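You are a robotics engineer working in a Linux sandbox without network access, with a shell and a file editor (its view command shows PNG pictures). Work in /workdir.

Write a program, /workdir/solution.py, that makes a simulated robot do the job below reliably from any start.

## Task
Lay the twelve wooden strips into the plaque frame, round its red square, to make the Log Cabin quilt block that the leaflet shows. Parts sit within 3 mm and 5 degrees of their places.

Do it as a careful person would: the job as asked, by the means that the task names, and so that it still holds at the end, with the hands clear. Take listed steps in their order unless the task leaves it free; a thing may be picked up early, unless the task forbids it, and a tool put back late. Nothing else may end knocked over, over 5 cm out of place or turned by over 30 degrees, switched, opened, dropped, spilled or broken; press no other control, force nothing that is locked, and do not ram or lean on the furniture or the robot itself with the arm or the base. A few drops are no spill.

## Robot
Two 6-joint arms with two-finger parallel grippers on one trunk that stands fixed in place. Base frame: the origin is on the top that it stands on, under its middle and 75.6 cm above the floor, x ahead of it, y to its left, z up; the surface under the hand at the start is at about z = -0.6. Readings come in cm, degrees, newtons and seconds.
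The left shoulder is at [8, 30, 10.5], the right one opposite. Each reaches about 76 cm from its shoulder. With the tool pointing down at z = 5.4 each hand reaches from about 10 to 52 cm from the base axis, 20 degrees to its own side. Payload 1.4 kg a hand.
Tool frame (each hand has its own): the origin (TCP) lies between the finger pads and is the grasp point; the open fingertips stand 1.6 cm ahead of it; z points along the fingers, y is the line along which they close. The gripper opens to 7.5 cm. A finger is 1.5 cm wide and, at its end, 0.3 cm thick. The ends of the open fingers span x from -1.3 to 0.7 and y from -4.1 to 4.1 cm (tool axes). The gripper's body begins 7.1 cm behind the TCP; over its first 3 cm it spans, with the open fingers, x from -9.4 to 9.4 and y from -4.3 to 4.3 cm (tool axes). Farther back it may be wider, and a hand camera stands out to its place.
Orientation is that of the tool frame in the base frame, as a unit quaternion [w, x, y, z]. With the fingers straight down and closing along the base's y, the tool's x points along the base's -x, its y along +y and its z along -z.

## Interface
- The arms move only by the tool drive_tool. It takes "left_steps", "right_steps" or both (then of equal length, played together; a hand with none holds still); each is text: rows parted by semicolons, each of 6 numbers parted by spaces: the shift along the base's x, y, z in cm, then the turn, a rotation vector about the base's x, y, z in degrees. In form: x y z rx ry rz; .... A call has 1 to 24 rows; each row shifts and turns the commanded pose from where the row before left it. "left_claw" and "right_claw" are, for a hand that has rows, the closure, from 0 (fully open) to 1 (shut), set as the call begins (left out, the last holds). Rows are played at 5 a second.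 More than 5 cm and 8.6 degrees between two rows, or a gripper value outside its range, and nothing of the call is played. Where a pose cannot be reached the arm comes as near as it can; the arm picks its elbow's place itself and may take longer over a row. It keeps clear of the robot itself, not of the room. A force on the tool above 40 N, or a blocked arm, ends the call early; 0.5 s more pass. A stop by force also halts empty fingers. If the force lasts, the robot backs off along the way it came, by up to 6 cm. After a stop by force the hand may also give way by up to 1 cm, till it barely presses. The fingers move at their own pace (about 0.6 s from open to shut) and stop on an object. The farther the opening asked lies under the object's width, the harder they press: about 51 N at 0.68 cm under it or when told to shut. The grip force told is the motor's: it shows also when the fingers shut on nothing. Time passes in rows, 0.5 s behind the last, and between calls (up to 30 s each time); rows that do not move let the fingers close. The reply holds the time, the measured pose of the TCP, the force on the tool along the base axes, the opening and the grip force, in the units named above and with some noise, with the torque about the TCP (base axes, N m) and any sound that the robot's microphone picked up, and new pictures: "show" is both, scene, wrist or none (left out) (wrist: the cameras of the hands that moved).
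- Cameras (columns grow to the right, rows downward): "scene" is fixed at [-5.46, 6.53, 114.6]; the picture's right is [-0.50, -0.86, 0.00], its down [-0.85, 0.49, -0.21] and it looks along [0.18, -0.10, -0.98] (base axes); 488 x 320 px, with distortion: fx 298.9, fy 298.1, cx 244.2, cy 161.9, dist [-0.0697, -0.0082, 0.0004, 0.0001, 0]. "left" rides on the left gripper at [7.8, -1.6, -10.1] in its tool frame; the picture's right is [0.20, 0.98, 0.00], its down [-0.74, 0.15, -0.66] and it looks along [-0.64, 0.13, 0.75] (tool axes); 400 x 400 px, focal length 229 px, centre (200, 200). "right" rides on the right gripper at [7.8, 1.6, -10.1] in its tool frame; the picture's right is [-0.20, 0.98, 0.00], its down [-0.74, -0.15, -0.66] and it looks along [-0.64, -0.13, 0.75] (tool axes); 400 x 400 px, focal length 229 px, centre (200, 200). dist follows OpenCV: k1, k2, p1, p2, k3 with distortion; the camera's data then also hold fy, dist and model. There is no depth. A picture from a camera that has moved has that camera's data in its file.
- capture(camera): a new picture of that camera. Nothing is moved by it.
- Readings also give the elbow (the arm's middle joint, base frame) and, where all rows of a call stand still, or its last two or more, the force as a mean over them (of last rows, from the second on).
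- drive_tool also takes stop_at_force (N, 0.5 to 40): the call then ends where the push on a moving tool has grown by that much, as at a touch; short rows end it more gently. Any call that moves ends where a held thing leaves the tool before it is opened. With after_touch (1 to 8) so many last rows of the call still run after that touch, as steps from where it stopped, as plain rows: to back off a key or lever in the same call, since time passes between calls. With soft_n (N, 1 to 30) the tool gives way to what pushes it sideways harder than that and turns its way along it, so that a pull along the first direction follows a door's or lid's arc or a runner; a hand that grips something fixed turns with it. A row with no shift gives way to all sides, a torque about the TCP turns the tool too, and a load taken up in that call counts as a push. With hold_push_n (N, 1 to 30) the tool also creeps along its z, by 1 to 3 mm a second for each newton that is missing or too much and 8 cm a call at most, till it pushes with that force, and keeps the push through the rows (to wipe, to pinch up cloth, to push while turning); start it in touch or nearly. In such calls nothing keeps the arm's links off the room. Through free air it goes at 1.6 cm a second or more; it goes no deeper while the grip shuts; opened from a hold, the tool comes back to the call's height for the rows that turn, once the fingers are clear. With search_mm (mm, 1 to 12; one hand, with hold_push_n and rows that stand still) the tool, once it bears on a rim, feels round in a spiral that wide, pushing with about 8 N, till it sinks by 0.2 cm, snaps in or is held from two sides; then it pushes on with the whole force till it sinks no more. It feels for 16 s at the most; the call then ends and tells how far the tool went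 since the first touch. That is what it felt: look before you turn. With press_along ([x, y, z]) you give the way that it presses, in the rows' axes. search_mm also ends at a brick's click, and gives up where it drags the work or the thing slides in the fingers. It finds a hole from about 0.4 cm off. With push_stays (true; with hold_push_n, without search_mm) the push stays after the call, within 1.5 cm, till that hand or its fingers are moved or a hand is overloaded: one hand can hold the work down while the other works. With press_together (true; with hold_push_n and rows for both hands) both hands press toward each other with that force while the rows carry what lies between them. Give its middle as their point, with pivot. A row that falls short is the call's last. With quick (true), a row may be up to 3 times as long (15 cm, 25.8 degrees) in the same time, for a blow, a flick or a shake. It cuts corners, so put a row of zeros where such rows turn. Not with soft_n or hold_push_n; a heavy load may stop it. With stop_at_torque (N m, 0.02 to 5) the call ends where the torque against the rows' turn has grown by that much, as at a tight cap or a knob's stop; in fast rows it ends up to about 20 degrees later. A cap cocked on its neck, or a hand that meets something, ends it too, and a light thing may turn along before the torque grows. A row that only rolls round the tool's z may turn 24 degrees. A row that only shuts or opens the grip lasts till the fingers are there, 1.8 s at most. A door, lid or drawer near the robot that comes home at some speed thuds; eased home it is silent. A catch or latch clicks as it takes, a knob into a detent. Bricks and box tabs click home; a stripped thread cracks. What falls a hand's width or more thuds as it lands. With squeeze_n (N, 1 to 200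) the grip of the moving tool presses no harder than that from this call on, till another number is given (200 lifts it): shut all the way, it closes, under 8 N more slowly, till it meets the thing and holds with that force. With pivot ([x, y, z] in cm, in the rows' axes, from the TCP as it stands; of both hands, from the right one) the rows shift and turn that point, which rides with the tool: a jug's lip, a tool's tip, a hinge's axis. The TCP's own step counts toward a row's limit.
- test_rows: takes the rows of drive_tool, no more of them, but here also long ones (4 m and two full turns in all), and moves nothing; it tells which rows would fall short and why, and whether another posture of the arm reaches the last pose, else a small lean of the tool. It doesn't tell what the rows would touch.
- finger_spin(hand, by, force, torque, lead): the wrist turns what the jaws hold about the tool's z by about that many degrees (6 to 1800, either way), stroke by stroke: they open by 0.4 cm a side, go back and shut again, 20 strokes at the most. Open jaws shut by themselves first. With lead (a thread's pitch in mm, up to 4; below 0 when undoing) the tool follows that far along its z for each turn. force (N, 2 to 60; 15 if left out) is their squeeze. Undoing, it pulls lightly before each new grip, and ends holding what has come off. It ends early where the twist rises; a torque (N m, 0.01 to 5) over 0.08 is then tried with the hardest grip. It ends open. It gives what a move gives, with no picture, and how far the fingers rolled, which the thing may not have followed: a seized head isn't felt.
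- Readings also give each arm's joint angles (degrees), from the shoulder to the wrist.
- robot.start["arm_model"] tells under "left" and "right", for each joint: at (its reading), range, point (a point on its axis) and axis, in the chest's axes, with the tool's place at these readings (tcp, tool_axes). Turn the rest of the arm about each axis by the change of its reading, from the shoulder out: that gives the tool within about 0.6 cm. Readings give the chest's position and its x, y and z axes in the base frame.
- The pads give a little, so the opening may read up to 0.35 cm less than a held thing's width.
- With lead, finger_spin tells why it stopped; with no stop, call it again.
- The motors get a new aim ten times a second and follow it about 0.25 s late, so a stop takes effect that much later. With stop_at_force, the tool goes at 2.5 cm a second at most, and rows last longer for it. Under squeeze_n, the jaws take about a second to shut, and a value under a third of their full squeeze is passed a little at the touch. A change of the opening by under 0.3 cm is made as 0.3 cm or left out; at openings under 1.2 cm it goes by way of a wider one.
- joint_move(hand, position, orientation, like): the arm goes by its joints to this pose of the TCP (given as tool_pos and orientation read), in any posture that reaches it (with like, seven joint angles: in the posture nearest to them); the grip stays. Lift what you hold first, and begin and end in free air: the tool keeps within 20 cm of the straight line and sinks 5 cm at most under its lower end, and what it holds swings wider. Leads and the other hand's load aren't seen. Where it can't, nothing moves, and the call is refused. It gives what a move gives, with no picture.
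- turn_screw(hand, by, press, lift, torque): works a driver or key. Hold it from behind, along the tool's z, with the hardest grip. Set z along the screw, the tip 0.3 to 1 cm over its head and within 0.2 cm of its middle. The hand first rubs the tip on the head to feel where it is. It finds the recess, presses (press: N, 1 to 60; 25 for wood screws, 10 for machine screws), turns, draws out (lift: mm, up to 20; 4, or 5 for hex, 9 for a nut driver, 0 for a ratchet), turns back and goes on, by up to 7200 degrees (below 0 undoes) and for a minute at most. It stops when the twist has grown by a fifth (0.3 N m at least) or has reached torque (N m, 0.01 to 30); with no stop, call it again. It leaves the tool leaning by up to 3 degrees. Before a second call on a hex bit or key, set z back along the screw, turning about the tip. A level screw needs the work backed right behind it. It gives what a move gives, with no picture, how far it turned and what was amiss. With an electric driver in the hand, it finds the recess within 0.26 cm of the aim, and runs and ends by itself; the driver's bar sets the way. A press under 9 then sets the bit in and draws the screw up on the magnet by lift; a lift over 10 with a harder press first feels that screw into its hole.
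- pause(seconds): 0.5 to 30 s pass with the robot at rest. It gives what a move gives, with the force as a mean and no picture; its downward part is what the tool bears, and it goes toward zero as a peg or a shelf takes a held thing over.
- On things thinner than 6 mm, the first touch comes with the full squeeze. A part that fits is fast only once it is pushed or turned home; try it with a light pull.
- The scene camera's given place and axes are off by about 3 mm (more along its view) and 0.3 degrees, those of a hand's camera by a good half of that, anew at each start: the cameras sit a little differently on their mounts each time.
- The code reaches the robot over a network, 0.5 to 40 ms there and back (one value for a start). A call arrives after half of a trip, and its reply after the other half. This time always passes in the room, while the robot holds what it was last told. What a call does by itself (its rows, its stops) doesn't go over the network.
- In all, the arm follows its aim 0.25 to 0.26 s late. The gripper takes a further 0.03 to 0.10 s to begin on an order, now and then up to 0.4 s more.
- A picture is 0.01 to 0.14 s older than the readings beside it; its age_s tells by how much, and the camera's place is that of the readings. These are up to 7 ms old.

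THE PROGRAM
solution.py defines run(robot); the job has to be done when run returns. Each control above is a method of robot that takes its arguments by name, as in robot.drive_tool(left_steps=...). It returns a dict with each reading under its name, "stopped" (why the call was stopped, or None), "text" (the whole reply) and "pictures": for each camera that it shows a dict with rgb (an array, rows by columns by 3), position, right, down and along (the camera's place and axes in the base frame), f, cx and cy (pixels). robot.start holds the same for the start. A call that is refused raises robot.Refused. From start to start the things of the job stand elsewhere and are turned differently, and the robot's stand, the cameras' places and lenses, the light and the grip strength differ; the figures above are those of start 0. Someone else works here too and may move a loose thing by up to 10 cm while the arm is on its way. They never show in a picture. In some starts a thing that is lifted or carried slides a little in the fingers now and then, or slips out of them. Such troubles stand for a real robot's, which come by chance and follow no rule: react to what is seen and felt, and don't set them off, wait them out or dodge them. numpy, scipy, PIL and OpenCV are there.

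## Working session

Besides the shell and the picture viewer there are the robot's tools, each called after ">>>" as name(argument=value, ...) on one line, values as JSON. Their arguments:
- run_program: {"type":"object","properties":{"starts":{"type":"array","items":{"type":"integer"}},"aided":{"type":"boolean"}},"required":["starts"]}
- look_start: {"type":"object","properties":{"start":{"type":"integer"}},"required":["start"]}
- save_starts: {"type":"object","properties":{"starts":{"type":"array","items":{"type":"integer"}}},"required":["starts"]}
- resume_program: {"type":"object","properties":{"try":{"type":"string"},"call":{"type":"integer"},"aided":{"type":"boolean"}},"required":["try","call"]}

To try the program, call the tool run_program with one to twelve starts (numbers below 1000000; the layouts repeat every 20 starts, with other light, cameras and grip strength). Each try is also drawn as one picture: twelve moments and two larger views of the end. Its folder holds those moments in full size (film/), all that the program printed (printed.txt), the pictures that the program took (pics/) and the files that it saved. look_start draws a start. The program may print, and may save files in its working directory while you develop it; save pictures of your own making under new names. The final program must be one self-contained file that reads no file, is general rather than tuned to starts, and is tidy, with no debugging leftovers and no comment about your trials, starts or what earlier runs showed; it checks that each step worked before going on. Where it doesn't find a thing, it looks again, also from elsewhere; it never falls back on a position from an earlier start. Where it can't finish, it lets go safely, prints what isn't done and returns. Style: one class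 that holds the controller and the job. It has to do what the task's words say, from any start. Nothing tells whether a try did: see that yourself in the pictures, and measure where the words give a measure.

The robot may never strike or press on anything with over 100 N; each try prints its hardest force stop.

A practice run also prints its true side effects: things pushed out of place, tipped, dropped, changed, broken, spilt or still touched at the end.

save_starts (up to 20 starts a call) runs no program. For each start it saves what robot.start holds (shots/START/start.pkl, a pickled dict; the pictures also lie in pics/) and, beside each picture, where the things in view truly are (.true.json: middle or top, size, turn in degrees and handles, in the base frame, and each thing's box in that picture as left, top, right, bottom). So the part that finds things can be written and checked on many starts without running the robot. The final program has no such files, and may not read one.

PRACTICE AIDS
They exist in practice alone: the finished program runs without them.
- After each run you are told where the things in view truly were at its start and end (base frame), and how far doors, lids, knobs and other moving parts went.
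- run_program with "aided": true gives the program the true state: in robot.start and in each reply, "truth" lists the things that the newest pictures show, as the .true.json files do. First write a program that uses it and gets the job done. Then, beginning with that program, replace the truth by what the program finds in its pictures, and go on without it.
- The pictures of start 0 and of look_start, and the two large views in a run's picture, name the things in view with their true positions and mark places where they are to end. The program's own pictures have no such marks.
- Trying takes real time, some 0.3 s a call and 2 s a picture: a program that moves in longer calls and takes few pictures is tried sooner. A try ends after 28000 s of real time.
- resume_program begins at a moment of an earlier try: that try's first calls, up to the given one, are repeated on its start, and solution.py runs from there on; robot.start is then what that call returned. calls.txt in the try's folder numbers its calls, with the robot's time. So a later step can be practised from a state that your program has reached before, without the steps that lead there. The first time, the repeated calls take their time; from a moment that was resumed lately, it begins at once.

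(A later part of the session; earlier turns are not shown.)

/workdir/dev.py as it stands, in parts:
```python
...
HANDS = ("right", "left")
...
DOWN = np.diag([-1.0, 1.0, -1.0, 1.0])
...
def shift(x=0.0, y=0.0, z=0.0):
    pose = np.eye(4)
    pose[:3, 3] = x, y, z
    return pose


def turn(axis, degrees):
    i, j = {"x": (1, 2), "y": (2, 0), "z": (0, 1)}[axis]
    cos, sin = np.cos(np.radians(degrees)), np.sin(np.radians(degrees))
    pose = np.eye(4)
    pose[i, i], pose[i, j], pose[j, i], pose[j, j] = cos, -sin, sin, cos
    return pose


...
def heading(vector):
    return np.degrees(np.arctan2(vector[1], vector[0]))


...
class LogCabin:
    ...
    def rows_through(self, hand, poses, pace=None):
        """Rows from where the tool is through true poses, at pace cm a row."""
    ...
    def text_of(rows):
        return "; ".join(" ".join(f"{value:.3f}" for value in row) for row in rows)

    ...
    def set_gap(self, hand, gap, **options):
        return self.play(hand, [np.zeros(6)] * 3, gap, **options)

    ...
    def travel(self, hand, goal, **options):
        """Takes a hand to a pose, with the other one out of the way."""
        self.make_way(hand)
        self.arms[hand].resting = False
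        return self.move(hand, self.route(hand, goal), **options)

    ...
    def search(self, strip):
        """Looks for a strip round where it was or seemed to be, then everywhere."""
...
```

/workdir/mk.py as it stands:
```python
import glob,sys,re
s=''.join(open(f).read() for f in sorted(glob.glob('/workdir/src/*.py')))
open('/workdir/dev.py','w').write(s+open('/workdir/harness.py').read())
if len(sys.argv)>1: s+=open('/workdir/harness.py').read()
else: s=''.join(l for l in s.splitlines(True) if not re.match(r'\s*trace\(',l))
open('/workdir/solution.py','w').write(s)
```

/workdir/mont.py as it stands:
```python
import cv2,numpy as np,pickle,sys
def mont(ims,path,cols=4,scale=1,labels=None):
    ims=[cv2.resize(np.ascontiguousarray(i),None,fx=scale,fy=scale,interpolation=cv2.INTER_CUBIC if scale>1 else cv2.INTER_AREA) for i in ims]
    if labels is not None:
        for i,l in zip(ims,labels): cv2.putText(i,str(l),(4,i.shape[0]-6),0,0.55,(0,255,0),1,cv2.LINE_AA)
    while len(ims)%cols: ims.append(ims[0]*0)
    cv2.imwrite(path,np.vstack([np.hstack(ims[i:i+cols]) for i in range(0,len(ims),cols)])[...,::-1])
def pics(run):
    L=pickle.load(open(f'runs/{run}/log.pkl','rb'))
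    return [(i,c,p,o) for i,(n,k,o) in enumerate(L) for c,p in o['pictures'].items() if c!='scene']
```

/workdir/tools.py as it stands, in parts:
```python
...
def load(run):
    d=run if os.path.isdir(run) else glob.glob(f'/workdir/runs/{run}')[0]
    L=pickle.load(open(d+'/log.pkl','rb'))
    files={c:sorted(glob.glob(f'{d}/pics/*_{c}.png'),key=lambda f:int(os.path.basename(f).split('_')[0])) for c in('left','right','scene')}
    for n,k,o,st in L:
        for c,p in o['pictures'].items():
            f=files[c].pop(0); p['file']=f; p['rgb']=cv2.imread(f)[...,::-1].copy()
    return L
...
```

>>> run_program(starts=[5,14,15,7,11,16,9,18], aided=true)

```text
start 5: the program ran to its end; ended at 1090 s after 913 calls; force stops 0; side effects: none; picture: runs/008_start5/film.png
truly, at the start (base frame, cm): plaque frame middle [37.6, -12.2, 0.9], turned -87.0 degrees; short cream strip middle [24.6, 3.1, 0.9], turned 7.0 degrees; long cream strip middle [30.6, -37.5, 0.9], turned 7.0 degrees; short teal strip middle [15.5, 10.7, 0.1], turned 13.0 degrees; long teal strip middle [19.6, -42.9, 0.1], turned 179.0 degrees; short yellow strip middle [49.3, -29.2, 0.9], turned 7.0 degrees; long yellow strip middle [43.2, 11.3, 0.9], turned 7.0 degrees; short blue strip middle [37.6, -32.3, 0.9], turned 101.0 degrees; long blue strip middle [41.8, -45.4, 0.9], turned 98.0 degrees; short orange strip middle [28.7, 9.6, 0.9], turned 7.0 degrees; long orange strip middle [49.9, -45.0, 0.9], turned -49.0 degrees; short purple strip middle [41.5, 5.1, 0.9], turned 7.0 degrees; long purple strip middle [38.9, 16.9, 0.9], turned 7.0 degrees; doll quilt middle [42.5, 34.3, 1.4], its own corners [[39.4, 37.6, -0.6], [34.6, 23.7, 0.6], [49.5, 26.2, -0.6], [42.9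, 43.3, -0.2]], 28% lying open; second strip board middle [40.9, -36.3, -0.3], turned -83.0 degrees; first strip board middle [35.4, 10.4, -0.3], turned -83.0 degrees
truly, at the end (base frame, cm): plaque frame middle [37.6, -12.2, 0.9], turned -87.0 degrees; short cream strip middle [37.7, -14.6, 1.7], turned 3.0 degrees; long cream strip middle [35.3, -13.6, 1.7], turned 93.0 degrees; short teal strip middle [36.3, -9.9, 1.7], turned 3.0 degrees; long teal strip middle [40.0, -12.1, 1.7], turned -87.0 degrees; short yellow strip middle [37.8, -17.1, 1.7], turned 3.0 degrees; long yellow strip middle [32.8, -13.7, 1.7], turned -87.0 degrees; short blue strip middle [36.0, -7.5, 1.7], turned 3.0 degrees; long blue strip middle [42.4, -11.9, 1.7], turned -87.0 degrees; short orange strip middle [37.9, -19.6, 1.7], turned 3.0 degrees; long orange strip middle [30.3, -13.9, 1.7], turned 93.0 degrees; short purple strip middle [36.0, -5.0, 1.7], turned 3.0 degrees; long purple strip middle [44.8, -11.8, 1.7], turned -87.0 degrees; second strip board middle [40.9, -36.3, -0.3], turned -83.0 degrees; doll quilt middle [42.5, 34.3, 1.4], its own corners [[39.4, 37.6, -0.6], [34.6, 23.7, 0.6], [49.5, 26.2, -0.6], [42.9, 43.3, -0.2]], 28% lying open; first strip board middle [35.4, 10.4, -0.3], turned -83.0 degrees
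Not done: long purple

start 14: the program ran to its end; ended at 607 s after 486 calls; force stops 0; side effects: none; picture: runs/008_start14/film.png
truly, at the start (base frame, cm): plaque frame middle [31.9, -18.2, 1.1], turned -85.0 degrees; long cream strip middle [40.0, -51.8, 0.7], turned 172.0 degrees; short teal strip middle [11.3, 12.5, 0.3], turned -147.0 degrees; long teal strip middle [23.0, -51.1, 1.0], turned 46.0 degrees; short yellow strip middle [43.5, -35.3, 1.1], turned 0.0 degrees; long yellow strip middle [42.1, 5.7, 1.1], turned 0.0 degrees; short blue strip middle [26.4, -35.4, 1.1], turned 0.0 degrees; long blue strip middle [41.0, -41.3, 1.1], turned 0.0 degrees; short orange strip middle [27.5, 5.7, 1.1], turned 0.0 degrees; long orange strip middle [39.8, -47.3, 1.1], turned 0.0 degrees; short purple strip middle [40.1, -2.6, 1.1], turned -1.0 degrees; long purple strip middle [37.9, 13.3, 1.1], turned -6.0 degrees; doll quilt middle [43.9, 28.6, 1.5], its own corners [[41.3, 32.2, -0.5], [34.9, 19.0, 0.7], [50.0, 19.8, -0.5], [45.4, 37.5, 0.0]], 28% lying open; second strip board middle [34.3, -41.3, -0.2], turned -90.0 degrees; log cabin leaflet middle [59.5, -20.3, 12.7], turned -91.0 degrees; first strip board middle [34.2, 5.7, -0.2], turned -90.0 degrees
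truly, at the end (base frame, cm): plaque frame middle [31.9, -18.2, 1.1], turned -85.0 degrees; short cream strip middle [32.1, -20.6, 1.9], turned -175.0 degrees; long cream strip middle [29.6, -19.6, 1.9], turned -85.0 degrees; short teal strip middle [30.6, -15.8, 1.9], turned 5.0 degrees; long teal strip middle [34.4, -18.0, 1.9], turned 95.0 degrees; short yellow strip middle [32.3, -23.0, 1.9], turned 4.0 degrees; long yellow strip middle [27.2, -19.8, 1.9], turned 94.0 degrees; short blue strip middle [30.3, -13.5, 1.9], turned 5.0 degrees; long blue strip middle [36.8, -17.8, 1.9], turned 95.0 degrees; short orange strip middle [32.4, -25.5, 1.9], turned 4.0 degrees; long orange strip middle [24.7, -20.0, 1.9], turned 94.0 degrees; short purple strip middle [30.1, -11.0, 1.9], turned 4.0 degrees; long purple strip middle [39.2, -17.6, 1.9], turned -85.0 degrees; second strip board middle [34.3, -41.3, -0.2], turned -90.0 degrees; doll quilt middle [43.9, 28.6, 1.5], its own corners [[41.3, 32.2, -0.5], [34.9, 19.0, 0.7], [50.0, 19.8, -0.5], [45.4, 37.5, 0.0]], 28% lying open; log cabin leaflet middle [59.5, -20.3, 12.7], turned -91.0 degrees

start 15: the program ran to its end; ended at 675 s after 497 calls; force stops 0; side effects: none; picture: runs/008_start15/film.png
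truly, at the start (base frame, cm): plaque frame middle [26.6, -21.2, 1.4], turned -91.0 degrees; short cream strip middle [15.0, -4.7, 1.0], turned 2.0 degrees; long cream strip middle [22.4, -46.1, 1.4], turned 137.0 degrees; short teal strip middle [8.9, 2.9, 0.6], turned 44.0 degrees; long teal strip middle [0.6, -48.2, 0.6], turned -3.0 degrees; short yellow strip middle [34.4, -36.5, 1.1], turned -173.0 degrees; long yellow strip middle [38.6, -0.1, 1.4], turned -3.0 degrees; short blue strip middle [20.8, -40.3, 1.4], turned -3.0 degrees; long blue strip middle [35.1, -47.0, 1.4], turned -3.0 degrees; short orange strip middle [23.9, 0.6, 1.4], turned -3.0 degrees; long orange strip middle [34.2, -58.2, 1.2], turned 128.0 degrees; short purple strip middle [33.1, -5.5, 1.4], turned 164.0 degrees; long purple strip middle [35.2, 6.0, 1.4], turned -3.0 degrees; doll quilt middle [41.6, 22.7, 1.8], its own corners [[39.1, 26.4, -0.2], [32.0, 13.5, 1.0], [47.2, 13.5, -0.2], [43.5, 31.5, 0.3]], 28% lying open; second strip board middle [28.4, -46.7, 0.2], turned -93.0 degrees; first strip board middle [30.6, 0.2, 0.2], turned -93.0 degrees
truly, at the end (base frame, cm): plaque frame middle [26.7, -21.2, 1.4], turned -91.0 degrees; short cream strip middle [26.6, -23.6, 2.2], turned 179.0 degrees; long cream strip middle [24.2, -22.4, 2.2], turned -91.0 degrees; short teal strip middle [25.5, -18.8, 2.2], turned -1.0 degrees; long teal strip middle [29.1, -21.3, 2.2], turned -91.0 degrees; short yellow strip middle [26.6, -26.1, 2.2], turned 179.0 degrees; long yellow strip middle [21.8, -22.4, 2.2], turned 89.0 degrees; short blue strip middle [25.5, -16.4, 2.2], turned -1.0 degrees; long blue strip middle [31.5, -21.4, 2.2], turned 89.0 degrees; short orange strip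 middle [26.5, -28.6, 2.2], turned 179.0 degrees; long orange strip middle [19.3, -22.4, 2.2], turned -91.0 degrees; short purple strip middle [25.5, -13.9, 2.2], turned 179.0 degrees; long purple strip middle [33.9, -21.3, 2.2], turned 89.0 degrees; second strip board middle [28.4, -46.7, 0.2], turned -93.0 degrees; doll quilt middle [41.6, 22.7, 1.8], its own corners [[39.1, 26.4, -0.2], [32.0, 13.5, 1.0], [47.2, 13.5, -0.2], [43.5, 31.5, 0.3]], 28% lying open; log cabin leaflet middle [55.0, -24.4, 13.0], turned -93.0 degrees

start 7: the program ran to its end; ended at 647 s after 494 calls; force stops 0; side effects: none; picture: runs/008_start7/film.png
truly, at the start (base frame, cm): plaque frame middle [29.7, -22.0, 1.4], turned -91.0 degrees; short cream strip middle [24.8, -2.8, 1.4], turned 64.0 degrees; short teal strip middle [18.7, 18.0, 0.6], turned 72.0 degrees; long teal strip middle [20.4, -54.9, 1.3], turned -109.0 degrees; short yellow strip middle [45.3, -36.9, 1.4], turned -96.0 degrees; long yellow strip middle [41.2, 1.3, 1.4], turned -1.0 degrees; short blue strip middle [26.3, -37.9, 1.4], turned 146.0 degrees; long blue strip middle [39.0, -45.7, 1.4], turned -1.0 degrees; short orange strip middle [26.5, 1.6, 1.4], turned -1.0 degrees; long orange strip middle [36.3, -56.5, 1.2], turned 117.0 degrees; short purple strip middle [38.6, -4.7, 1.4], turned -1.0 degrees; long purple strip middle [37.6, 7.3, 1.4], turned -1.0 degrees; doll quilt middle [43.6, 24.1, 1.8], its own corners [[41.0, 27.8, -0.2], [34.3, 14.7, 1.0], [49.4, 15.2, -0.2], [45.2, 33.0, 0.2]], 28% lying open; log cabin leaflet middle [58.5, -21.8, 13.0], turned -91.0 degrees; second strip board middle [32.3, -45.6, 0.1], turned -91.0 degrees; first strip board middle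 [33.2, 1.4, 0.1], turned -91.0 degrees
truly, at the end (base frame, cm): plaque frame middle [29.7, -22.0, 1.4], turned -91.0 degrees; short cream strip middle [29.7, -24.4, 2.2], turned 89.0 degrees; long cream strip middle [27.3, -23.2, 2.2], turned -91.0 degrees; short teal strip middle [28.6, -19.5, 2.2], turned -1.0 degrees; long teal strip middle [32.2, -22.1, 2.2], turned 89.0 degrees; short yellow strip middle [29.6, -26.9, 2.2], turned 179.0 degrees; long yellow strip middle [24.8, -23.1, 2.2], turned 88.0 degrees; short blue strip middle [28.6, -17.1, 2.2], turned 179.0 degrees; long blue strip middle [34.6, -22.2, 2.2], turned 89.0 degrees; short orange strip middle [29.6, -29.4, 2.2], turned -1.0 degrees; long orange strip middle [22.4, -23.1, 2.2], turned -91.0 degrees; short purple strip middle [28.6, -14.7, 2.2], turned -2.0 degrees; long purple strip middle [37.0, -22.2, 2.2], turned 89.0 degrees; second strip board middle [32.3, -45.6, 0.1], turned -91.0 degrees; doll quilt middle [43.6, 24.1, 1.8], its own corners [[41.0, 27.8, -0.2], [34.3, 14.7, 1.0], [49.4, 15.2, -0.2], [45.2, 33.0, 0.2]], 28% lying open; log cabin leaflet middle [58.5, -21.8, 13.0], turned -91.0 degrees

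start 11: the program ran to its end; ended at 561 s after 351 calls; force stops 0; side effects: none; picture: runs/008_start11/film.png
truly, at the start (base frame, cm): plaque frame middle [32.0, -17.0, 0.9], turned -95.0 degrees; short cream strip middle [24.3, -0.1, 0.9], turned 90.0 degrees; long cream strip middle [37.8, -32.0, 0.9], turned -93.0 degrees; short teal strip middle [11.5, 10.9, 0.1], turned 26.0 degrees; long teal strip middle [5.8, -45.3, 0.1], turned 15.0 degrees; short yellow strip middle [45.3, -33.9, 0.9], turned -98.0 degrees; long yellow strip middle [44.9, 5.5, 0.9], turned -5.0 degrees; short blue strip middle [22.8, -35.5, 0.9], turned 142.0 degrees; long blue strip middle [37.5, -41.5, 0.9], turned -11.0 degrees; short orange strip middle [30.3, 6.7, 0.9], turned -5.0 degrees; long orange strip middle [32.1, -47.7, 0.9], turned -10.0 degrees; short purple strip middle [37.6, -2.3, 0.9], turned -180.0 degrees; long purple strip middle [41.8, 11.8, 0.9], turned -5.0 degrees; doll quilt middle [48.8, 28.1, 1.3], its own corners [[46.5, 32.0, -0.7], [38.9, 19.3, 0.5], [54.0, 18.8, -0.7], [51.1, 36.9, -0.3]], 28% lying open; second strip board middle [33.4, -40.4, -0.4], turned -93.0 degrees; log cabin leaflet middle [60.3, -19.5, 12.5], turned -95.0 degrees
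truly, at the end (base frame, cm): plaque frame middle [32.0, -17.0, 0.9], turned -95.0 degrees; short cream strip middle [32.0, -19.4, 1.7], turned -5.0 degrees; long cream strip middle [29.4, -18.0, 1.7], turned -95.0 degrees; short teal strip middle [31.1, -14.3, 1.7], turned -5.0 degrees; long teal strip middle [5.8, -45.3, 0.1], turned 15.0 degrees; short yellow strip middle [45.3, -33.9, 0.9], turned -98.0 degrees; long yellow strip middle [44.9, 5.5, 0.9], turned -5.0 degrees; short blue strip middle [22.8, -35.5, 0.9], turned 142.0 degrees; long blue strip middle [37.5, -41.5, 0.9], turned -11.0 degrees; short orange strip middle [30.3, 6.7, 0.9], turned -5.0 degrees; long orange strip middle [32.1, -47.7, 0.9], turned -10.0 degrees; short purple strip middle [37.6, -2.3, 0.9], turned -180.0 degrees; long purple strip middle [41.8, 11.8, 0.9], turned -5.0 degrees; second strip board middle [33.4, -40.4, -0.4], turned -93.0 degrees; doll quilt middle [48.8, 28.1, 1.3], its own corners [[46.5, 32.0, -0.7], [38.9, 19.3, 0.5], [54.0, 18.8, -0.7], [51.1, 36.9, -0.3]], 28% lying open; first strip board middle [37.0, 6.2, -0.4], turned -95.0 degrees
Not done: long teal

start 16: the program ran to its end; ended at 610 s after 485 calls; force stops 0; side effects: none; picture: runs/008_start16/film.png
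truly, at the start (base frame, cm): plaque frame middle [34.0, -11.0, 0.7], turned 19.0 degrees; short cream strip middle [26.2, 5.2, 0.7], turned 170.0 degrees; long cream strip middle [32.2, -37.5, 0.7], turned -44.0 degrees; short teal strip middle [22.8, 20.7, 0.7], turned -10.0 degrees; short yellow strip middle [46.5, -26.9, 0.7], turned 5.0 degrees; long yellow strip middle [41.6, 13.9, 0.7], turned 5.0 degrees; short blue strip middle [29.5, -28.4, 0.7], turned 5.0 degrees; long blue strip middle [42.2, -32.9, 0.7], turned 169.0 degrees; short orange strip middle [27.0, 12.5, 0.7], turned 5.0 degrees; long orange strip middle [43.9, -39.1, 0.7], turned 5.0 degrees; short purple strip middle [39.7, 7.7, 0.7], turned 5.0 degrees; long purple strip middle [37.4, 19.5, 0.7], turned 5.0 degrees; doll quilt middle [41.5, 36.9, 1.1], its own corners [[38.5, 40.2, -0.9], [33.2, 26.5, 0.3], [48.2, 28.6, -0.9], [42.1, 45.8, -0.5]], 28% lying open; second strip board middle [37.9, -33.7, -0.6], turned -85.0 degrees; first strip board middle [33.7, 13.1, -0.6], turned -85.0 degrees; log cabin leaflet middle [60.8, -1.2, 12.3], turned -84.0 degrees
truly, at the end (base frame, cm): plaque frame middle [34.0, -11.0, 0.7], turned 19.0 degrees; short cream strip middle [34.8, -13.3, 1.5], turned 109.0 degrees; long cream strip middle [32.1, -13.0, 1.5], turned 109.0 degrees; short teal strip middle [32.1, -9.1, 1.5], turned -161.0 degrees; long teal strip middle [36.3, -10.2, 1.5], turned -71.0 degrees; short yellow strip middle [35.5, -15.6, 1.5], turned 19.0 degrees; long yellow strip middle [29.8, -13.8, 1.5], turned -71.0 degrees; short blue strip middle [31.2, -6.9, 1.5], turned 19.0 degrees; long blue strip middle [38.6, -9.5, 1.5], turned -71.0 degrees; short orange strip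 middle [36.3, -18.0, 1.5], turned 19.0 degrees; long orange strip middle [27.4, -14.6, 1.5], turned 109.0 degrees; short purple strip middle [30.4, -4.6, 1.5], turned 19.0 degrees; long purple strip middle [40.8, -8.6, 1.5], turned -71.0 degrees; second strip board middle [37.9, -33.7, -0.6], turned -85.0 degrees; doll quilt middle [41.5, 36.9, 1.1], its own corners [[38.5, 40.2, -0.9], [33.2, 26.5, 0.3], [48.2, 28.6, -0.9], [42.1, 45.8, -0.5]], 28% lying open; first strip board middle [33.7, 13.1, -0.6], turned -85.0 degrees

start 9: the program ran to its end; ended at 526 s after 417 calls; force stops 0; side effects: none; picture: runs/008_start9/film.png
truly, at the start (base frame, cm): plaque frame middle [36.1, -21.8, 1.5], turned -86.0 degrees; long cream strip middle [30.5, -45.8, 1.5], turned 4.0 degrees; short teal strip middle [21.7, 17.1, 0.7], turned 3.0 degrees; long teal strip middle [33.7, -56.4, 1.2], turned 29.0 degrees; short yellow strip middle [50.5, -37.6, 1.5], turned 147.0 degrees; long yellow strip middle [45.2, 2.4, 1.5], turned 4.0 degrees; short blue strip middle [37.3, -37.8, 1.5], turned -36.0 degrees; long blue strip middle [47.5, -44.5, 1.5], turned 4.0 degrees; short orange strip middle [30.6, 1.3, 1.5], turned 4.0 degrees; long orange strip middle [47.1, -54.0, 1.4], turned -158.0 degrees; short purple strip middle [38.0, -6.2, 1.5], turned -156.0 degrees; long purple strip middle [41.1, 8.1, 1.5], turned 4.0 degrees; doll quilt middle [45.4, 25.4, 1.9], its own corners [[42.5, 28.8, -0.1], [37.1, 15.1, 1.1], [52.1, 17.0, -0.1], [46.2, 34.4, 0.4]], 28% lying open; second strip board middle [40.9, -45.0, 0.2], turned -86.0 degrees; log cabin leaflet middle [65.1, -19.8, 13.1], turned -85.0 degrees; first strip board middle [37.3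, 1.8, 0.2], turned -86.0 degrees
truly, at the end (base frame, cm): plaque frame middle [36.1, -21.8, 1.5], turned -86.0 degrees; short cream strip middle [36.2, -24.3, 2.3], turned -86.0 degrees; long cream strip middle [33.8, -23.2, 2.3], turned 94.0 degrees; short teal strip middle [34.7, -19.5, 2.3], turned -176.0 degrees; long teal strip middle [38.5, -21.7, 2.3], turned 94.0 degrees; short yellow strip middle [36.3, -26.7, 2.3], turned -176.0 degrees; long yellow strip middle [31.2, -23.5, 2.3], turned 94.0 degrees; short blue strip middle [34.5, -17.1, 2.3], turned 4.0 degrees; long blue strip middle [40.9, -21.6, 2.3], turned 94.0 degrees; short orange strip middle [36.6, -29.2, 2.3], turned 4.0 degrees; long orange strip middle [28.8, -23.7, 2.3], turned -86.0 degrees; short purple strip middle [34.3, -14.7, 2.3], turned -176.0 degrees; long purple strip middle [43.4, -21.3, 2.3], turned 94.0 degrees; second strip board middle [40.9, -45.0, 0.2], turned -86.0 degrees; doll quilt middle [45.4, 25.4, 1.9], its own corners [[42.5, 28.8, -0.1], [37.1, 15.1, 1.1], [52.1, 17.0, -0.1], [46.2, 34.4, 0.4]], 28% lying open; first strip board middle [37.3, 1.8, 0.2], turned -86.0 degrees

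start 18: the program ran to its end; ended at 317 s after 227 calls; force stops 0; side effects: none; picture: runs/008_start18/film.png
truly, at the start (base frame, cm): plaque frame middle [31.5, -15.4, 0.9], turned -84.0 degrees; short cream strip middle [26.3, 2.9, 0.9], turned 98.0 degrees; long cream strip middle [24.3, -37.8, 0.9], turned -3.0 degrees; short teal strip middle [14.2, 20.7, 0.1], turned -127.0 degrees; short yellow strip middle [44.1, -32.7, 0.9], turned -3.0 degrees; long yellow strip middle [44.8, 8.3, 0.9], turned -3.0 degrees; short blue strip middle [27.1, -32.0, 0.9], turned -3.0 degrees; long blue strip middle [37.9, -39.7, 0.9], turned -177.0 degrees; short orange strip middle [31.3, 4.8, 0.9], turned 77.0 degrees; long orange strip middle [39.9, -44.6, 0.9], turned -3.0 degrees; short purple strip middle [42.1, 2.4, 0.9], turned -3.0 degrees; long purple strip middle [41.4, 14.4, 0.9], turned -3.0 degrees; doll quilt middle [47.8, 31.1, 1.3], its own corners [[45.3, 34.8, -0.7], [38.2, 21.9, 0.6], [53.4, 21.9, -0.6], [49.6, 39.9, -0.2]], 28% lying open; second strip board middle [34.7, -38.3, -0.3], turned -93.0 degrees; first strip board middle [36.9, 8.6, -0.3], turned -93.0 degrees; log cabin leaflet middle [61.2, -16.0, 12.5], turned -93.0 degrees
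truly, at the end (base frame, cm): plaque frame middle [31.5, -15.4, 0.9], turned -84.0 degrees; short cream strip middle [31.8, -17.9, 1.7], turned 96.0 degrees; long cream strip middle [29.0, -16.9, 1.7], turned 97.0 degrees; short teal strip middle [14.2, 20.7, 0.1], turned -127.0 degrees; long teal strip middle [25.0, -47.5, 0.8], turned -41.0 degrees; short yellow strip middle [44.1, -32.7, 0.9], turned -3.0 degrees; long yellow strip middle [44.8, 8.3, 0.9], turned -3.0 degrees; short blue strip middle [27.1, -32.0, 0.9], turned -3.0 degrees; long blue strip middle [37.9, -39.7, 0.9], turned -177.0 degrees; short orange strip middle [31.3, 4.8, 0.9], turned 77.0 degrees; long orange strip middle [39.9, -44.6, 0.9], turned -3.0 degrees; short purple strip middle [42.1, 2.4, 0.9], turned -3.0 degrees; long purple strip middle [41.4, 14.4, 0.9], turned -3.0 degrees; second strip board middle [34.7, -38.3, -0.3], turned -93.0 degrees; doll quilt middle [47.8, 31.1, 1.3], its own corners [[45.3, 34.8, -0.7], [38.2, 21.9, 0.6], [53.4, 21.9, -0.6], [49.6, 39.9, -0.2]], 28% lying open; first strip board middle [36.9, 8.6, -0.3], turned -93.0 degrees
Not done: short teal
```

```bash
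cd /workdir; T(){ grep -v "settle\|frame right\|frame left" runs/$1/trace.txt; }; T 008_start11 | grep "long teal\|refused\|!!" | head -14 | cut -c1-260; echo; T 008_start18 | grep "short teal\|refused\|!!" | head -12 | cut -c1-260; echo;  T 008_start5 | grep -A14 "release long purple" | cut -c1-220
```

```text
[c55 p23] survey long teal lost 0.72 [  5.32 -45.15   0.43] <[5.8, -45.3, 0.1] y15.0 t0>
[c233 p76] STEP long teal lost
[c236 p77] found long teal [  5.42 -45.11   0.37] <[5.8, -45.3, 0.1] y15.0 t0>
[c236 p77] STEP long teal loose
[c237 p77] grip long teal ('right', np.float64(0.7), np.float64(4.4)) [-72.86 -27.42 149.29  56.8   91.9  -88.05]
[c238 p77]   !! {'stopped': "stopped in row 17 (right hand): the arm was blocked (arm near the robot's body); the commanded pose is now the measured one", 'stops so far': 1, 'stopped in row 17 (right hand)': "the arm was blocked (arm near the robot's body); th
[c239 p78] track long teal 0.60 0.55 92 2 [ 0.01 -0.19 -0.12  1.76 -0.97  0.22] [  5.43 -45.31   0.26] 0.46 <[5.8, -45.3, 0.1] y15.0 t0>
[c240 p78] refused right [  5.44 -45.3    2.11] right hand would fall short: row 4, 5 (row 4: the arm would meet the robot's body; short by 4.3 cm and 0.0 degrees; no clear posture reaches the last pose from here; it does with the tool turned by [29.0, 8.0, -1
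[c241 p78] refused right [  5.44 -45.3    2.11] right hand would fall short: row 16, 17 (row 16: the arm would meet the robot's body; short by 3.3 cm and 0.0 degrees; no clear posture reaches the last pose from here; it does with the tool turned by [14.0, 4.0,
[c242 p78] refused right [  5.97 -45.16   2.11] right hand would fall short: row 4, 5 (row 4: the arm would meet the robot's body; short by 4.5 cm and 0.0 degrees; no clear posture reaches the last pose from here; it does with the tool turned by [13.0, 26.0, -
[c243 p78] refused right [  4.   -45.7    2.15] right hand would fall short: row 5, 6 (row 5: the arm would meet the robot's body; short by 3.0 cm and 0.0 degrees; no clear posture reaches the last pose from here; it does with the tool turned by [29.0, 8.0, 4.
[c244 p78] refused right [  5.97 -45.16   2.11] right hand would fall short: row 16, 17 (row 16: the arm would meet the robot's body; short by 3.8 cm and 0.0 degrees; no clear posture reaches the last pose from here; it does with the tool turned by [27.0, 7.0,
[c245 p78] refused right [  4.92 -45.45   2.12] right hand would fall short: row 17, 18 (row 17: the arm would meet the robot's body; short by 4.7 cm and 0.0 degrees; another posture of the arm reaches the last pose)
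[c246 p78] refused right [  6.1  -45.12   2.11] right hand would fall short: row 6, 7 (row 6: the arm would meet the robot's body; short by 5.2 cm and 0.0 degrees; no clear posture reaches the last pose from here)

[c55 p23] survey short teal lost 0.75 [13.64 20.61  0.42] <[14.2, 20.7, 0.1] y-127.0 t0>
[c109 p36] STEP short teal lost
[c112 p37] found short teal [13.49 20.9   0.34] <[14.2, 20.7, 0.1] y-127.0 t0>
[c112 p37] STEP short teal loose
[c114 p37] grip short teal ('right', np.float64(1.7), np.float64(4.4)) [77.16 54.84 47.93 62.87 83.7  26.45]
[c117 p38] track short teal 0.87 0.87 76 2 [-0.02 -0.05  0.85 -7.09 -9.4   0.57] [13.47 20.85  1.18] 0.32 <[14.2, 20.7, 0.1] y-127.0 t0>
[c118 p38] refused right [13.14 20.4   3.04] right hand would fall short: row 4, 5 (row 4: the arm would meet the robot's body; short by 4.5 cm and 0.0 degrees; no clear posture reaches the last pose from here)
[c121 p38] grip short teal ('left', np.float64(3.2), np.float64(4.4)) [ 29.58 -34.96 150.22  64.8   90.32  82.73]
[c121 p38] STEP short teal loose
[c122 p38] grip short teal ('left', np.float64(3.2), np.float64(4.4)) [ 29.58 -34.96 150.22  64.8   90.32  82.73]
[c124 p39] track short teal 0.80 0.80 87 2 [ 0.2  -0.03 -0.96 -0.11  0.04 -0.02] [13.67 20.82  0.22] 0.20 <[14.2, 20.7, 0.1] y-127.0 t0>
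[c125 p39] refused left [13.67 20.81  2.07] left hand would fall short: row 2, 3, 4 (row 2: the arm would meet the robot's body; short by 0.4 cm and 0.0 degrees; no clear posture reaches the last pose from here; it does with the tool turned by [-25.0, 17.0, -1

[c553 p132] release long purple 1 1 2.29 [-0.02 -0.02  0.7  -6.5   0.75 -0.09] [1.6, 0.8, 0.1] 0.90
[c556 p132]   !! {'right hand out of reach, approached as far as the arm can': 'row 3 (row 3: joint 4 at its end (1 is at the shoulder); short by 0.5 cm and 0.0 degrees)'}
[c556 p132] STEP long purple laid
[c557 p132] refused right [ 44.53 -12.1    8.23] right hand would fall short: row 1, 2, 3 (row 1: joint 4 at its end (1 is at the shoulder); short by 1.9 cm and 0.0 degrees; another posture of the arm reaches the last po
[c558 p132] refused right [ 44.53 -12.1    8.23] right hand would fall short: row 1, 2, 3 (row 1: joint 4 at its end (1 is at the shoulder); short by 1.9 cm and 0.0 degrees; another posture of the arm reaches the last po
[c559 p132] refused right [ 44.53 -12.1    8.23] right hand would fall short: row 1, 2 (row 1: joint 4 at its end (1 is at the shoulder); short by 1.9 cm and 0.0 degrees; another posture of the arm reaches the last pose)
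[c560 p132] refused right [ 44.53 -12.1    8.23] right hand would fall short: row 1, 2 (row 1: joint 4 at its end (1 is at the shoulder); short by 1.9 cm and 0.0 degrees; another posture of the arm reaches the last pose)
[c561 p132] refused right [ 44.53 -12.1    8.23] right hand would fall short: row 1, 2, 3 (row 1: joint 4 at its end (1 is at the shoulder); short by 1.9 cm and 0.0 degrees; another posture of the arm reaches the last po
[c562 p132] refused right [ 44.53 -12.1    8.23] right hand would fall short: row 1 (row 1: joint 4 at its end (1 is at the shoulder); short by 1.9 cm and 0.0 degrees; another posture of the arm reaches the last pose)
[c562 p132] LOST long purple [ 44.49 -12.03   1.88] <[44.8, -11.8, 1.7] y-87.0 t0>
[c562 p132] STEP long purple lost
[c563 p132]   !! {'right hand out of reach, approached as far as the arm can': 'row 1 (row 1: joint 4 at its end (1 is at the shoulder); short by 1.7 cm and 0.0 degrees)'}
[c565 p133]   !! {'right hand out of reach, approached as far as the arm can': 'row 1 (row 1: joint 4 at its end (1 is at the shoulder); short by 1.7 cm and 0.0 degrees)'}
[c567 p134]   !! {'right hand out of reach, approached as far as the arm can': 'row 1 (row 1: joint 4 at its end (1 is at the shoulder); short by 1.8 cm and 0.0 degrees)'}
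[c569 p135]   !! {'right hand out of reach, approached as far as the arm can': 'row 1 (row 1: joint 4 at its end (1 is at the shoulder); short by 1.3 cm and 0.0 degrees)'}
```

```bash
cd /workdir && T(){ grep -v "settle\|frame right\|frame left" runs/$1/trace.txt; }; T 008_start18 | tail -n +62 | cut -c1-200 | head -8;  T 008_start18 | tail -3 | cut -c1-200; python3 - <<'E'
from tools import *; from dev import *
for run,cs in (('008_start11',(237,238,240,241)),('008_start18',(114,116,118,122,123,125,126)),('008_start5',(555,556))):
    L=pickle.load(open(f'runs/{run}/log.pkl','rb'))
    for c in cs:
        n,k,o,st=L[c]; print(run,c,n,{a:(b if not isinstance(b,str) else len(b.split(';'))) for a,b in k.items()},[(o.get(h+'_tool_pos'),o.get(h+'_joint angles')) for h in HANDS if h+'_steps' in k], o['text'][:420] if n=='test_rows' else '')
E
grep -c "refused\|!!" runs/008*/trace.txt; ls; 
```

```text
[c128 p39] refused left [14.   21.25  2.08] left hand would fall short: row 17, 18, 19 (row 17: the arm would meet the robot's body; short by 2.5 cm and 18.0 degrees; no clear posture reaches the last
[c129 p39] refused left [13.34 20.38  2.08] left hand would fall short: row 19, 20, 21 (row 19: the arm would meet the robot's body; short by 0.8 cm and 8.0 degrees; no clear posture reaches the last 
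[c131 p39] refused right [13.77 20.4   2.06] right hand would fall short: row 12, 13 (row 12: the arm would meet the robot's body; short by 4.3 cm and 0.0 degrees; no clear posture reaches the last po
[c132 p39] grip short teal ('left', np.float64(6.5), np.float64(4.4)) [ 30.94 -17.78 145.06  64.7   91.42  84.24]
[c135 p40] track short teal 0.81 0.81 104 2 [-0.18  0.04  0.02  0.12  0.19 -0.27] [13.49 20.86  0.25] 0.33 <[14.2, 20.7, 0.1] y-127.0 t0>
[c136 p40] refused left [13.76 20.65  2.06] left hand would fall short: row 3, 4 (row 3: the arm would meet the robot's body; short by 1.6 cm and 0.0 degrees; no clear posture reaches the last pose fr
[c137 p40] refused right [12.87 20.03  1.91] right hand would fall short: row 10, 11, 12, 13 (row 10: the arm would meet the other arm; short by 9.9 cm and 10.0 degrees; no clear posture reaches the l
[c138 p40] refused left [13.76 20.65  2.06] left hand would fall short: row 17, 18 (row 17: the arm would meet the robot's body; short by 5.2 cm and 0.0 degrees; no clear posture reaches the last pose
[c222 p66] STEP short teal lost
[c226 p68] found short teal [13.71 20.65  0.21] <[14.2, 20.7, 0.1] y-127.0 t0>
[c227 p68] real 236.69 cpu 11.15
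008_start11 237 test_rows {'right_steps': 11} [(None, None)] every row is in reach
008_start11 238 drive_tool {'right_claw': 0.0, 'right_steps': 19} [([3.94, -42.48, 8.43], [-74.9, -33.9, 0.0, 138.1, 75.0, 93.6, -72.5])] 
008_start11 240 test_rows {'right_steps': 5} [(None, None)] right hand would fall short: row 4, 5 (row 4: the arm would meet the robot's body; short by 4.3 cm and 0.0 degrees; no clear posture reaches the last pose from here; it does with the tool turned by [29.0, 8.0, -1.0] degrees about the base axes)
008_start11 241 test_rows {'right_steps': 17} [(None, None)] right hand would fall short: row 16, 17 (row 16: the arm would meet the robot's body; short by 3.3 cm and 0.0 degrees; no clear posture reaches the last pose from here; it does with the tool turned by [14.0, 4.0, -1.0] degrees about the base axes)
008_start18 114 test_rows {'right_steps': 13} [(None, None)] every row is in reach
008_start18 116 drive_tool {'right_claw': 0.0, 'right_steps': 12} [([13.55, 21.01, 7.34], [77.0, 60.4, 0.0, 25.9, 78.5, 82.2, 25.8])] 
008_start18 118 test_rows {'right_steps': 5} [(None, None)] right hand would fall short: row 4, 5 (row 4: the arm would meet the robot's body; short by 4.5 cm and 0.0 degrees; no clear posture reaches the last pose from here)
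008_start18 122 test_rows {'left_steps': 10} [(None, None)] every row is in reach
008_start18 123 drive_tool {'left_claw': 0.0, 'left_steps': 17} [([16.74, 18.54, 8.04], [32.3, -29.3, 0.0, 136.2, 70.6, 91.5, 88.8])] 
008_start18 125 test_rows {'left_steps': 4} [(None, None)] left hand would fall short: row 2, 3, 4 (row 2: the arm would meet the robot's body; short by 0.4 cm and 0.0 degrees; no clear posture reaches the last pose from here; it does with the tool turned by [-25.0, 17.0, -1.0] degrees about the base axes)
008_start18 126 test_rows {'left_steps': 20} [(None, None)] left hand would fall short: row 18, 19, 20 (row 18: the arm would meet the robot's body; short by 0.6 cm and 5.0 degrees; no clear posture reaches the last pose from here)
008_start5 555 drive_tool {'right_claw': 0.5373333333333333, 'right_steps': 3} [([44.71, -13.13, 4.27], [27.3, 47.9, 0.0, 56.0, 83.6, 85.2, -70.1])] 
008_start5 556 drive_tool {'squeeze_n': 200, 'right_steps': 5} [([44.91, -13.04, 5.33], [27.2, 48.5, 0.0, 52.3, 86.6, 85.2, -70.2])] 
runs/008_start11/trace.txt:62
runs/008_start14/trace.txt:1
runs/008_start15/trace.txt:0
runs/008_start16/trace.txt:0
runs/008_start18/trace.txt:24
runs/008_start5/trace.txt:14
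runs/008_start7/trace.txt:0
runs/008_start9/trace.txt:0
base.py
cal1.pkl
cal1.py
cal2.py
cal3.py
cals.pkl
col.pkl
det.pkl
dev.py
ed.py
harness.py
mk.py
mont.py
pics
rel.py
rep.pkl
replay.py
runs
shots
solution.py
src
start0
survey_job.txt
t1.py
t2.py
t3.py
t3b.py
t3c.py
tab.py
tools.py
v
worst.py
```

```bash
cd /workdir && cat > probe.txt <<'E'

import re
def run(robot):
    j=LogCabin(robot); out=[]
    h='right'; b=j.arms[h].base
    def sweep(tag,poses):
        rows=j.rows_through(h,poses)
        try: t=robot.test_rows(right_steps=j.text_of(rows))['text']
        except robot.Refused as e: t='REFUSED '+str(e)
        out.append((tag,j.gap(h),poses,t))
    for gap in (0,4.4,7.5):
        for az in (-80,0,80):
            j.travel(h,shift(*b)@turn('z',az)@shift(26,0,11)@DOWN,gap=gap); j.set_gap(h,gap)
            for z,yaw,pitch in product((2,5,8,12),(-90,-45,0,45,90),(-20,0,20) if az==-80 else (0,)):
                sweep(('own',az,z,yaw,pitch),[shift(*b)@turn('z',az)@shift(r,0,z)@turn('y',-pitch)@turn('z',yaw)@DOWN for r in range(27,3,-1)])
        for name,c,azs,r0 in (('mast',(0,0),(-60,0,30),24),('other',(6,30),(-50,),22)):
            for az in azs:
                p=(shift(*c)@turn('z',az)@shift(r0))[:2,3]
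                j.travel(h,shift(*p,9)@turn('z',heading(p-b))@turn('y',-10)@DOWN)
                for z,yaw,pitch in product((2,5,8),(-90,-45,0,45,90),(0,)):
                    P=[(shift(*c)@turn('z',az)@shift(r))[:2,3] for r in range(r0,3,-1)]
                    sweep((name,az,z,yaw,pitch),[shift(*p,z)@turn('z',heading(p-b))@turn('y',-10)@turn('z',yaw)@DOWN for p in P])
    _pk.dump(out,open('probe.pkl','wb'))
E
cat dev.py probe.txt > solution.py
```

```text
(no output)
```

>>> run_program(starts=[11], aided=true)

```text
start 11: the program ran to its end; ended at 108 s after 513 calls; force stops 0; side effects: none; picture: runs/009_start11/film.png
truly, at the start (base frame, cm): plaque frame middle [32.0, -17.0, 0.9], turned -95.0 degrees; short cream strip middle [24.3, -0.1, 0.9], turned 90.0 degrees; long cream strip middle [37.8, -32.0, 0.9], turned -93.0 degrees; short teal strip middle [11.5, 10.9, 0.1], turned 26.0 degrees; long teal strip middle [5.8, -45.3, 0.1], turned 15.0 degrees; short yellow strip middle [45.3, -33.9, 0.9], turned -98.0 degrees; long yellow strip middle [44.9, 5.5, 0.9], turned -5.0 degrees; short blue strip middle [22.8, -35.5, 0.9], turned 142.0 degrees; long blue strip middle [37.5, -41.5, 0.9], turned -11.0 degrees; short orange strip middle [30.3, 6.7, 0.9], turned -5.0 degrees; long orange strip middle [32.1, -47.7, 0.9], turned -10.0 degrees; short purple strip middle [37.6, -2.3, 0.9], turned -180.0 degrees; long purple strip middle [41.8, 11.8, 0.9], turned -5.0 degrees; doll quilt middle [48.8, 28.1, 1.3], its own corners [[46.5, 32.0, -0.7], [38.9, 19.3, 0.5], [54.0, 18.8, -0.7], [51.1, 36.9, -0.3]], 28% lying open; second strip board middle [33.4, -40.4, -0.4], turned -93.0 degrees; log cabin leaflet middle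 [60.3, -19.5, 12.5], turned -95.0 degrees
truly, at the end (base frame, cm): plaque frame middle [32.0, -17.0, 0.9], turned -95.0 degrees; short cream strip middle [24.3, -0.1, 0.9], turned 90.0 degrees; short teal strip middle [11.5, 10.9, 0.1], turned 26.0 degrees; long teal strip middle [5.8, -45.3, 0.1], turned 15.0 degrees; short yellow strip middle [45.3, -33.9, 0.9], turned -98.0 degrees; long yellow strip middle [44.9, 5.5, 0.9], turned -5.0 degrees; short orange strip middle [30.3, 6.7, 0.9], turned -5.0 degrees; long orange strip middle [32.1, -47.7, 0.9], turned -10.0 degrees; short purple strip middle [37.6, -2.3, 0.9], turned -180.0 degrees; long purple strip middle [41.8, 11.8, 0.9], turned -5.0 degrees; first strip board middle [37.0, 6.2, -0.4], turned -95.0 degrees; doll quilt middle [48.8, 28.1, 1.3], its own corners [[46.5, 32.0, -0.7], [38.9, 19.3, 0.5], [54.0, 18.8, -0.7], [51.1, 36.9, -0.3]], 28% lying open
```

```bash
cd /workdir && python3 mk.py dbg; cat > pr.py <<'E'
import pickle,re,numpy as np,collections
O=pickle.load(open('runs/009_start11/probe.pkl','rb'))
T=collections.OrderedDict(); D=[]
for tag,gap,poses,t in O:
    m=re.search(r'\(row (\d+): ([^;]*); short by ([\d.]+)',t)
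    r0={'own':27,'mast':24,'other':22}[tag[0]]
    if m:
        s='%4.1f%s'%(r0-int(m[1])+1+float(m[3]),'B' if 'body' in m[2] else 'O' if 'other' in m[2] else 'j'+m[2][6] if 'joint' in m[2] else '?'+m[2][:12])
        D.append((tag,gap,poses,int(m[1])-1,float(m[3]),m[2]))
    else: s=t[:6]; D.append((tag,gap,poses,None,0,''))
    T.setdefault((tag[0],tag[1],tag[4],tag[2]),{}).setdefault(round(gap),[]).append(s.ljust(6))
if __name__=='__main__':
  for k in sorted(T): print(str(k).ljust(22),' | '.join(' '.join(v) for g,v in T[k].items()))
  print({d[5] for d in D})
E
python3 pr.py
```

```text
('mast', -60, 0, 2)    26.6B  31.8B  31.8B  31.9B  31.9B  | 27.0B  31.8B  31.8B  31.8B  31.8B  | 27.5B  31.7B  31.7B  31.8B  31.8B 
('mast', -60, 0, 5)    25.3B  29.0B  29.1B  29.1B  29.1B  | 25.8B  28.9B  29.0B  29.1B  29.1B  | 26.2B   9.8B  29.0B  29.0B  29.0B 
('mast', -60, 0, 8)    every  every  26.9B  26.9B  26.9B  | 24.8B   6.7B  26.8B  26.8B  26.8B  | 25.2B   8.0B  26.9B  26.9B  26.9B 
('mast', 0, 0, 2)      11.1B   6.8B   7.2B  10.5B  13.4B  | 10.9B   7.9B   8.9B  11.1B  13.1B  | 10.7B   8.1B  10.6B  12.4B  13.4B 
('mast', 0, 0, 5)      10.2B   6.3B   6.0B   8.5B  12.1B  | 10.0B   7.4B   8.0B  10.4B  12.1B  |  9.9B   7.7B   9.7B  11.5B  11.2B 
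('mast', 0, 0, 8)       9.0B   4.4B  every   7.7B  10.4B  |  8.9B   5.7B   6.1B   8.5B  10.0B  |  8.8B   5.7B   7.9B   9.9B  10.0B 
('mast', 30, 0, 2)      6.8B  12.4B   7.4B   8.2B  13.5B  |  7.1B  12.5B   9.1B   9.9B  14.1B  |  7.2B  12.4B   9.9B  11.2B  15.2B 
('mast', 30, 0, 5)      7.0B  11.2B   6.1B   6.4B  11.7B  |  7.2B  11.4B   8.0B   8.7B  13.6B  |  7.2B  11.4B   8.9B   9.9B  14.8B 
('mast', 30, 0, 8)      6.7B   9.7B   4.7B   5.7B  11.1B  |  7.0B   9.7B   6.6B   7.4B  12.0B  |  6.6B   9.9B   7.0B   8.6B  12.9B 
('other', -50, 0, 2)    8.4B   9.8B  13.9O  15.1O  14.4B  |  8.6O  11.5B  14.2O  15.6B  14.4B  |  9.1O  13.0B  16.1O  16.2B  16.1O 
('other', -50, 0, 5)    8.1B   8.8B  11.7O  14.7O  13.4O  |  9.0O  10.6B  13.8O  14.6O  13.2O  |  9.6O  11.8B  15.9O  14.9O  14.4O 
('other', -50, 0, 8)    7.7B   7.6B  10.6O  14.7O  13.3O  |  7.9O  10.4B  11.6O  14.4O  13.2O  |  9.5O  10.5B  13.6O  14.8O  13.5O 
('own', -80, -20, 2)   11.7B  11.6B  12.4B  11.6B  11.6B  | 13.6B  13.2B  12.1B  12.1B  13.5B  | 15.4B  14.2B  12.2B  12.0B  15.1B 
('own', -80, -20, 5)   12.1B  12.1B  12.4B  12.4B  12.1B  | 13.8B  13.6B  12.2B  12.8B  13.8B  | 15.3B  14.8B  11.8B  12.6B  15.3B 
('own', -80, -20, 8)    7.4B   7.7B   9.6B   7.5B   7.3B  |  9.4B   8.7B   9.2B   8.7B   9.2B  | 11.0B   9.7B   9.3B   9.4B  10.9B 
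('own', -80, -20, 12)  27.5j4 27.4j4 27.5j4 27.4j4 27.5j4 | 27.6j4 27.6j4 27.7j4 27.6j4 27.7j4 | 27.6j4 27.5j4 27.5j4 27.5j4 27.6j4
('own', -80, 0, 2)     12.9B  12.9B  16.6B  12.8B  12.9B  | 14.8B  14.1B  16.2B  12.4B  14.8B  | 16.5B  15.1B  16.4B  12.6B  16.5B 
('own', -80, 0, 5)     11.8B  12.0B  15.5B  12.0B  11.8B  | 13.8B  13.5B  14.9B  12.4B  13.7B  | 15.4B  14.5B  15.0B  12.3B  15.3B 
('own', -80, 0, 8)      8.5B   8.5B  12.5B   8.4B   8.3B  | 10.5B   9.6B  11.9B   9.4B  10.3B  | 12.1B  10.4B  11.9B  10.1B  12.0B 
('own', -80, 0, 12)     9.5j4  7.8B   8.0B   7.7B   9.3j4 |  9.4B   9.1B   7.8B   8.9B   9.1j4 | 11.0B  10.0B   7.6B   9.8B  10.9B 
('own', -80, 20, 2)    14.7B  14.5B  20.3B  16.8B  14.7B  | 17.3B  15.8B  20.1B  16.5B  17.3B  | 19.1B  16.6B  20.1B  16.7B  19.0B 
('own', -80, 20, 5)    13.8B  12.2B  20.2B  16.1B  13.1B  | 14.7B  14.0B  19.8B  15.7B  14.6B  | 16.8B  15.2B  19.9B  16.0B  16.6B 
('own', -80, 20, 8)    12.1B  10.3B  18.3B  14.1B  11.4B  | 12.9B  11.4B  17.8B  13.9B  12.7B  | 14.8B  13.6B  17.9B  14.2B  14.6B 
('own', -80, 20, 12)    8.5j4  7.1B  11.5B   9.3B   8.4j4 |  9.5B   9.1B  11.0B   8.8B   9.5B  | 11.7B  10.2B  10.9B  10.0B  11.5B 
('own', 0, 0, 2)       11.3B   9.3B  16.6B  12.7B  10.7B  | 11.4B   9.6B  16.3B  12.5B  11.2B  | 13.0B   9.9B  16.3B  12.4B  12.8B 
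('own', 0, 0, 5)       10.8B   9.1B  15.5B  11.5B  10.4B  | 11.4B   9.9B  15.1B  11.6B  11.3B  | 13.0B  10.0B  15.1B  11.4B  12.9B 
('own', 0, 0, 8)        8.2B   8.4B  12.7B   8.4B   8.4B  | 10.5B   9.5B  12.3B   9.5B  10.4B  | 11.9B   9.9B  12.0B  10.1B  11.8B 
('own', 0, 0, 12)       9.2j4  7.6B   8.5B   7.4B   9.2j4 |  9.3j4  9.1B   8.1B   9.1B   9.2j4 | 10.8B   9.6B   8.1B   9.8B  10.7B 
('own', 80, 0, 2)      12.9B  12.6B  16.4B  27.7B  30.2B  | 15.5B  13.2B  16.5B  29.1B  31.3B  | 27.4B  13.0B  16.2B  30.5B  32.3B 
('own', 80, 0, 5)      11.9B  12.1B  15.4B  12.0B  27.5B  | 14.3B  13.1B  15.4B  27.4B  29.5B  | 15.7B  13.0B  15.2B  28.1B  30.4B 
('own', 80, 0, 8)       8.3B   8.2B  12.7B   8.1B   8.3B  | 10.6B   9.6B  12.7B   9.6B  10.5B  | 11.9B   9.9B  12.4B  27.0B  28.7B 
('own', 80, 0, 12)      8.8j4  7.5B   8.7B   7.2j4  8.9j4 |  9.5B   9.3B   8.4B   9.2B   9.4j4 | 10.7B   9.5B   8.0B   9.6B  10.6B 
{"the arm would meet the robot's body", '', 'the arm would meet the other arm', 'joint 4 at its end (1 is at the shoulder)'}
```

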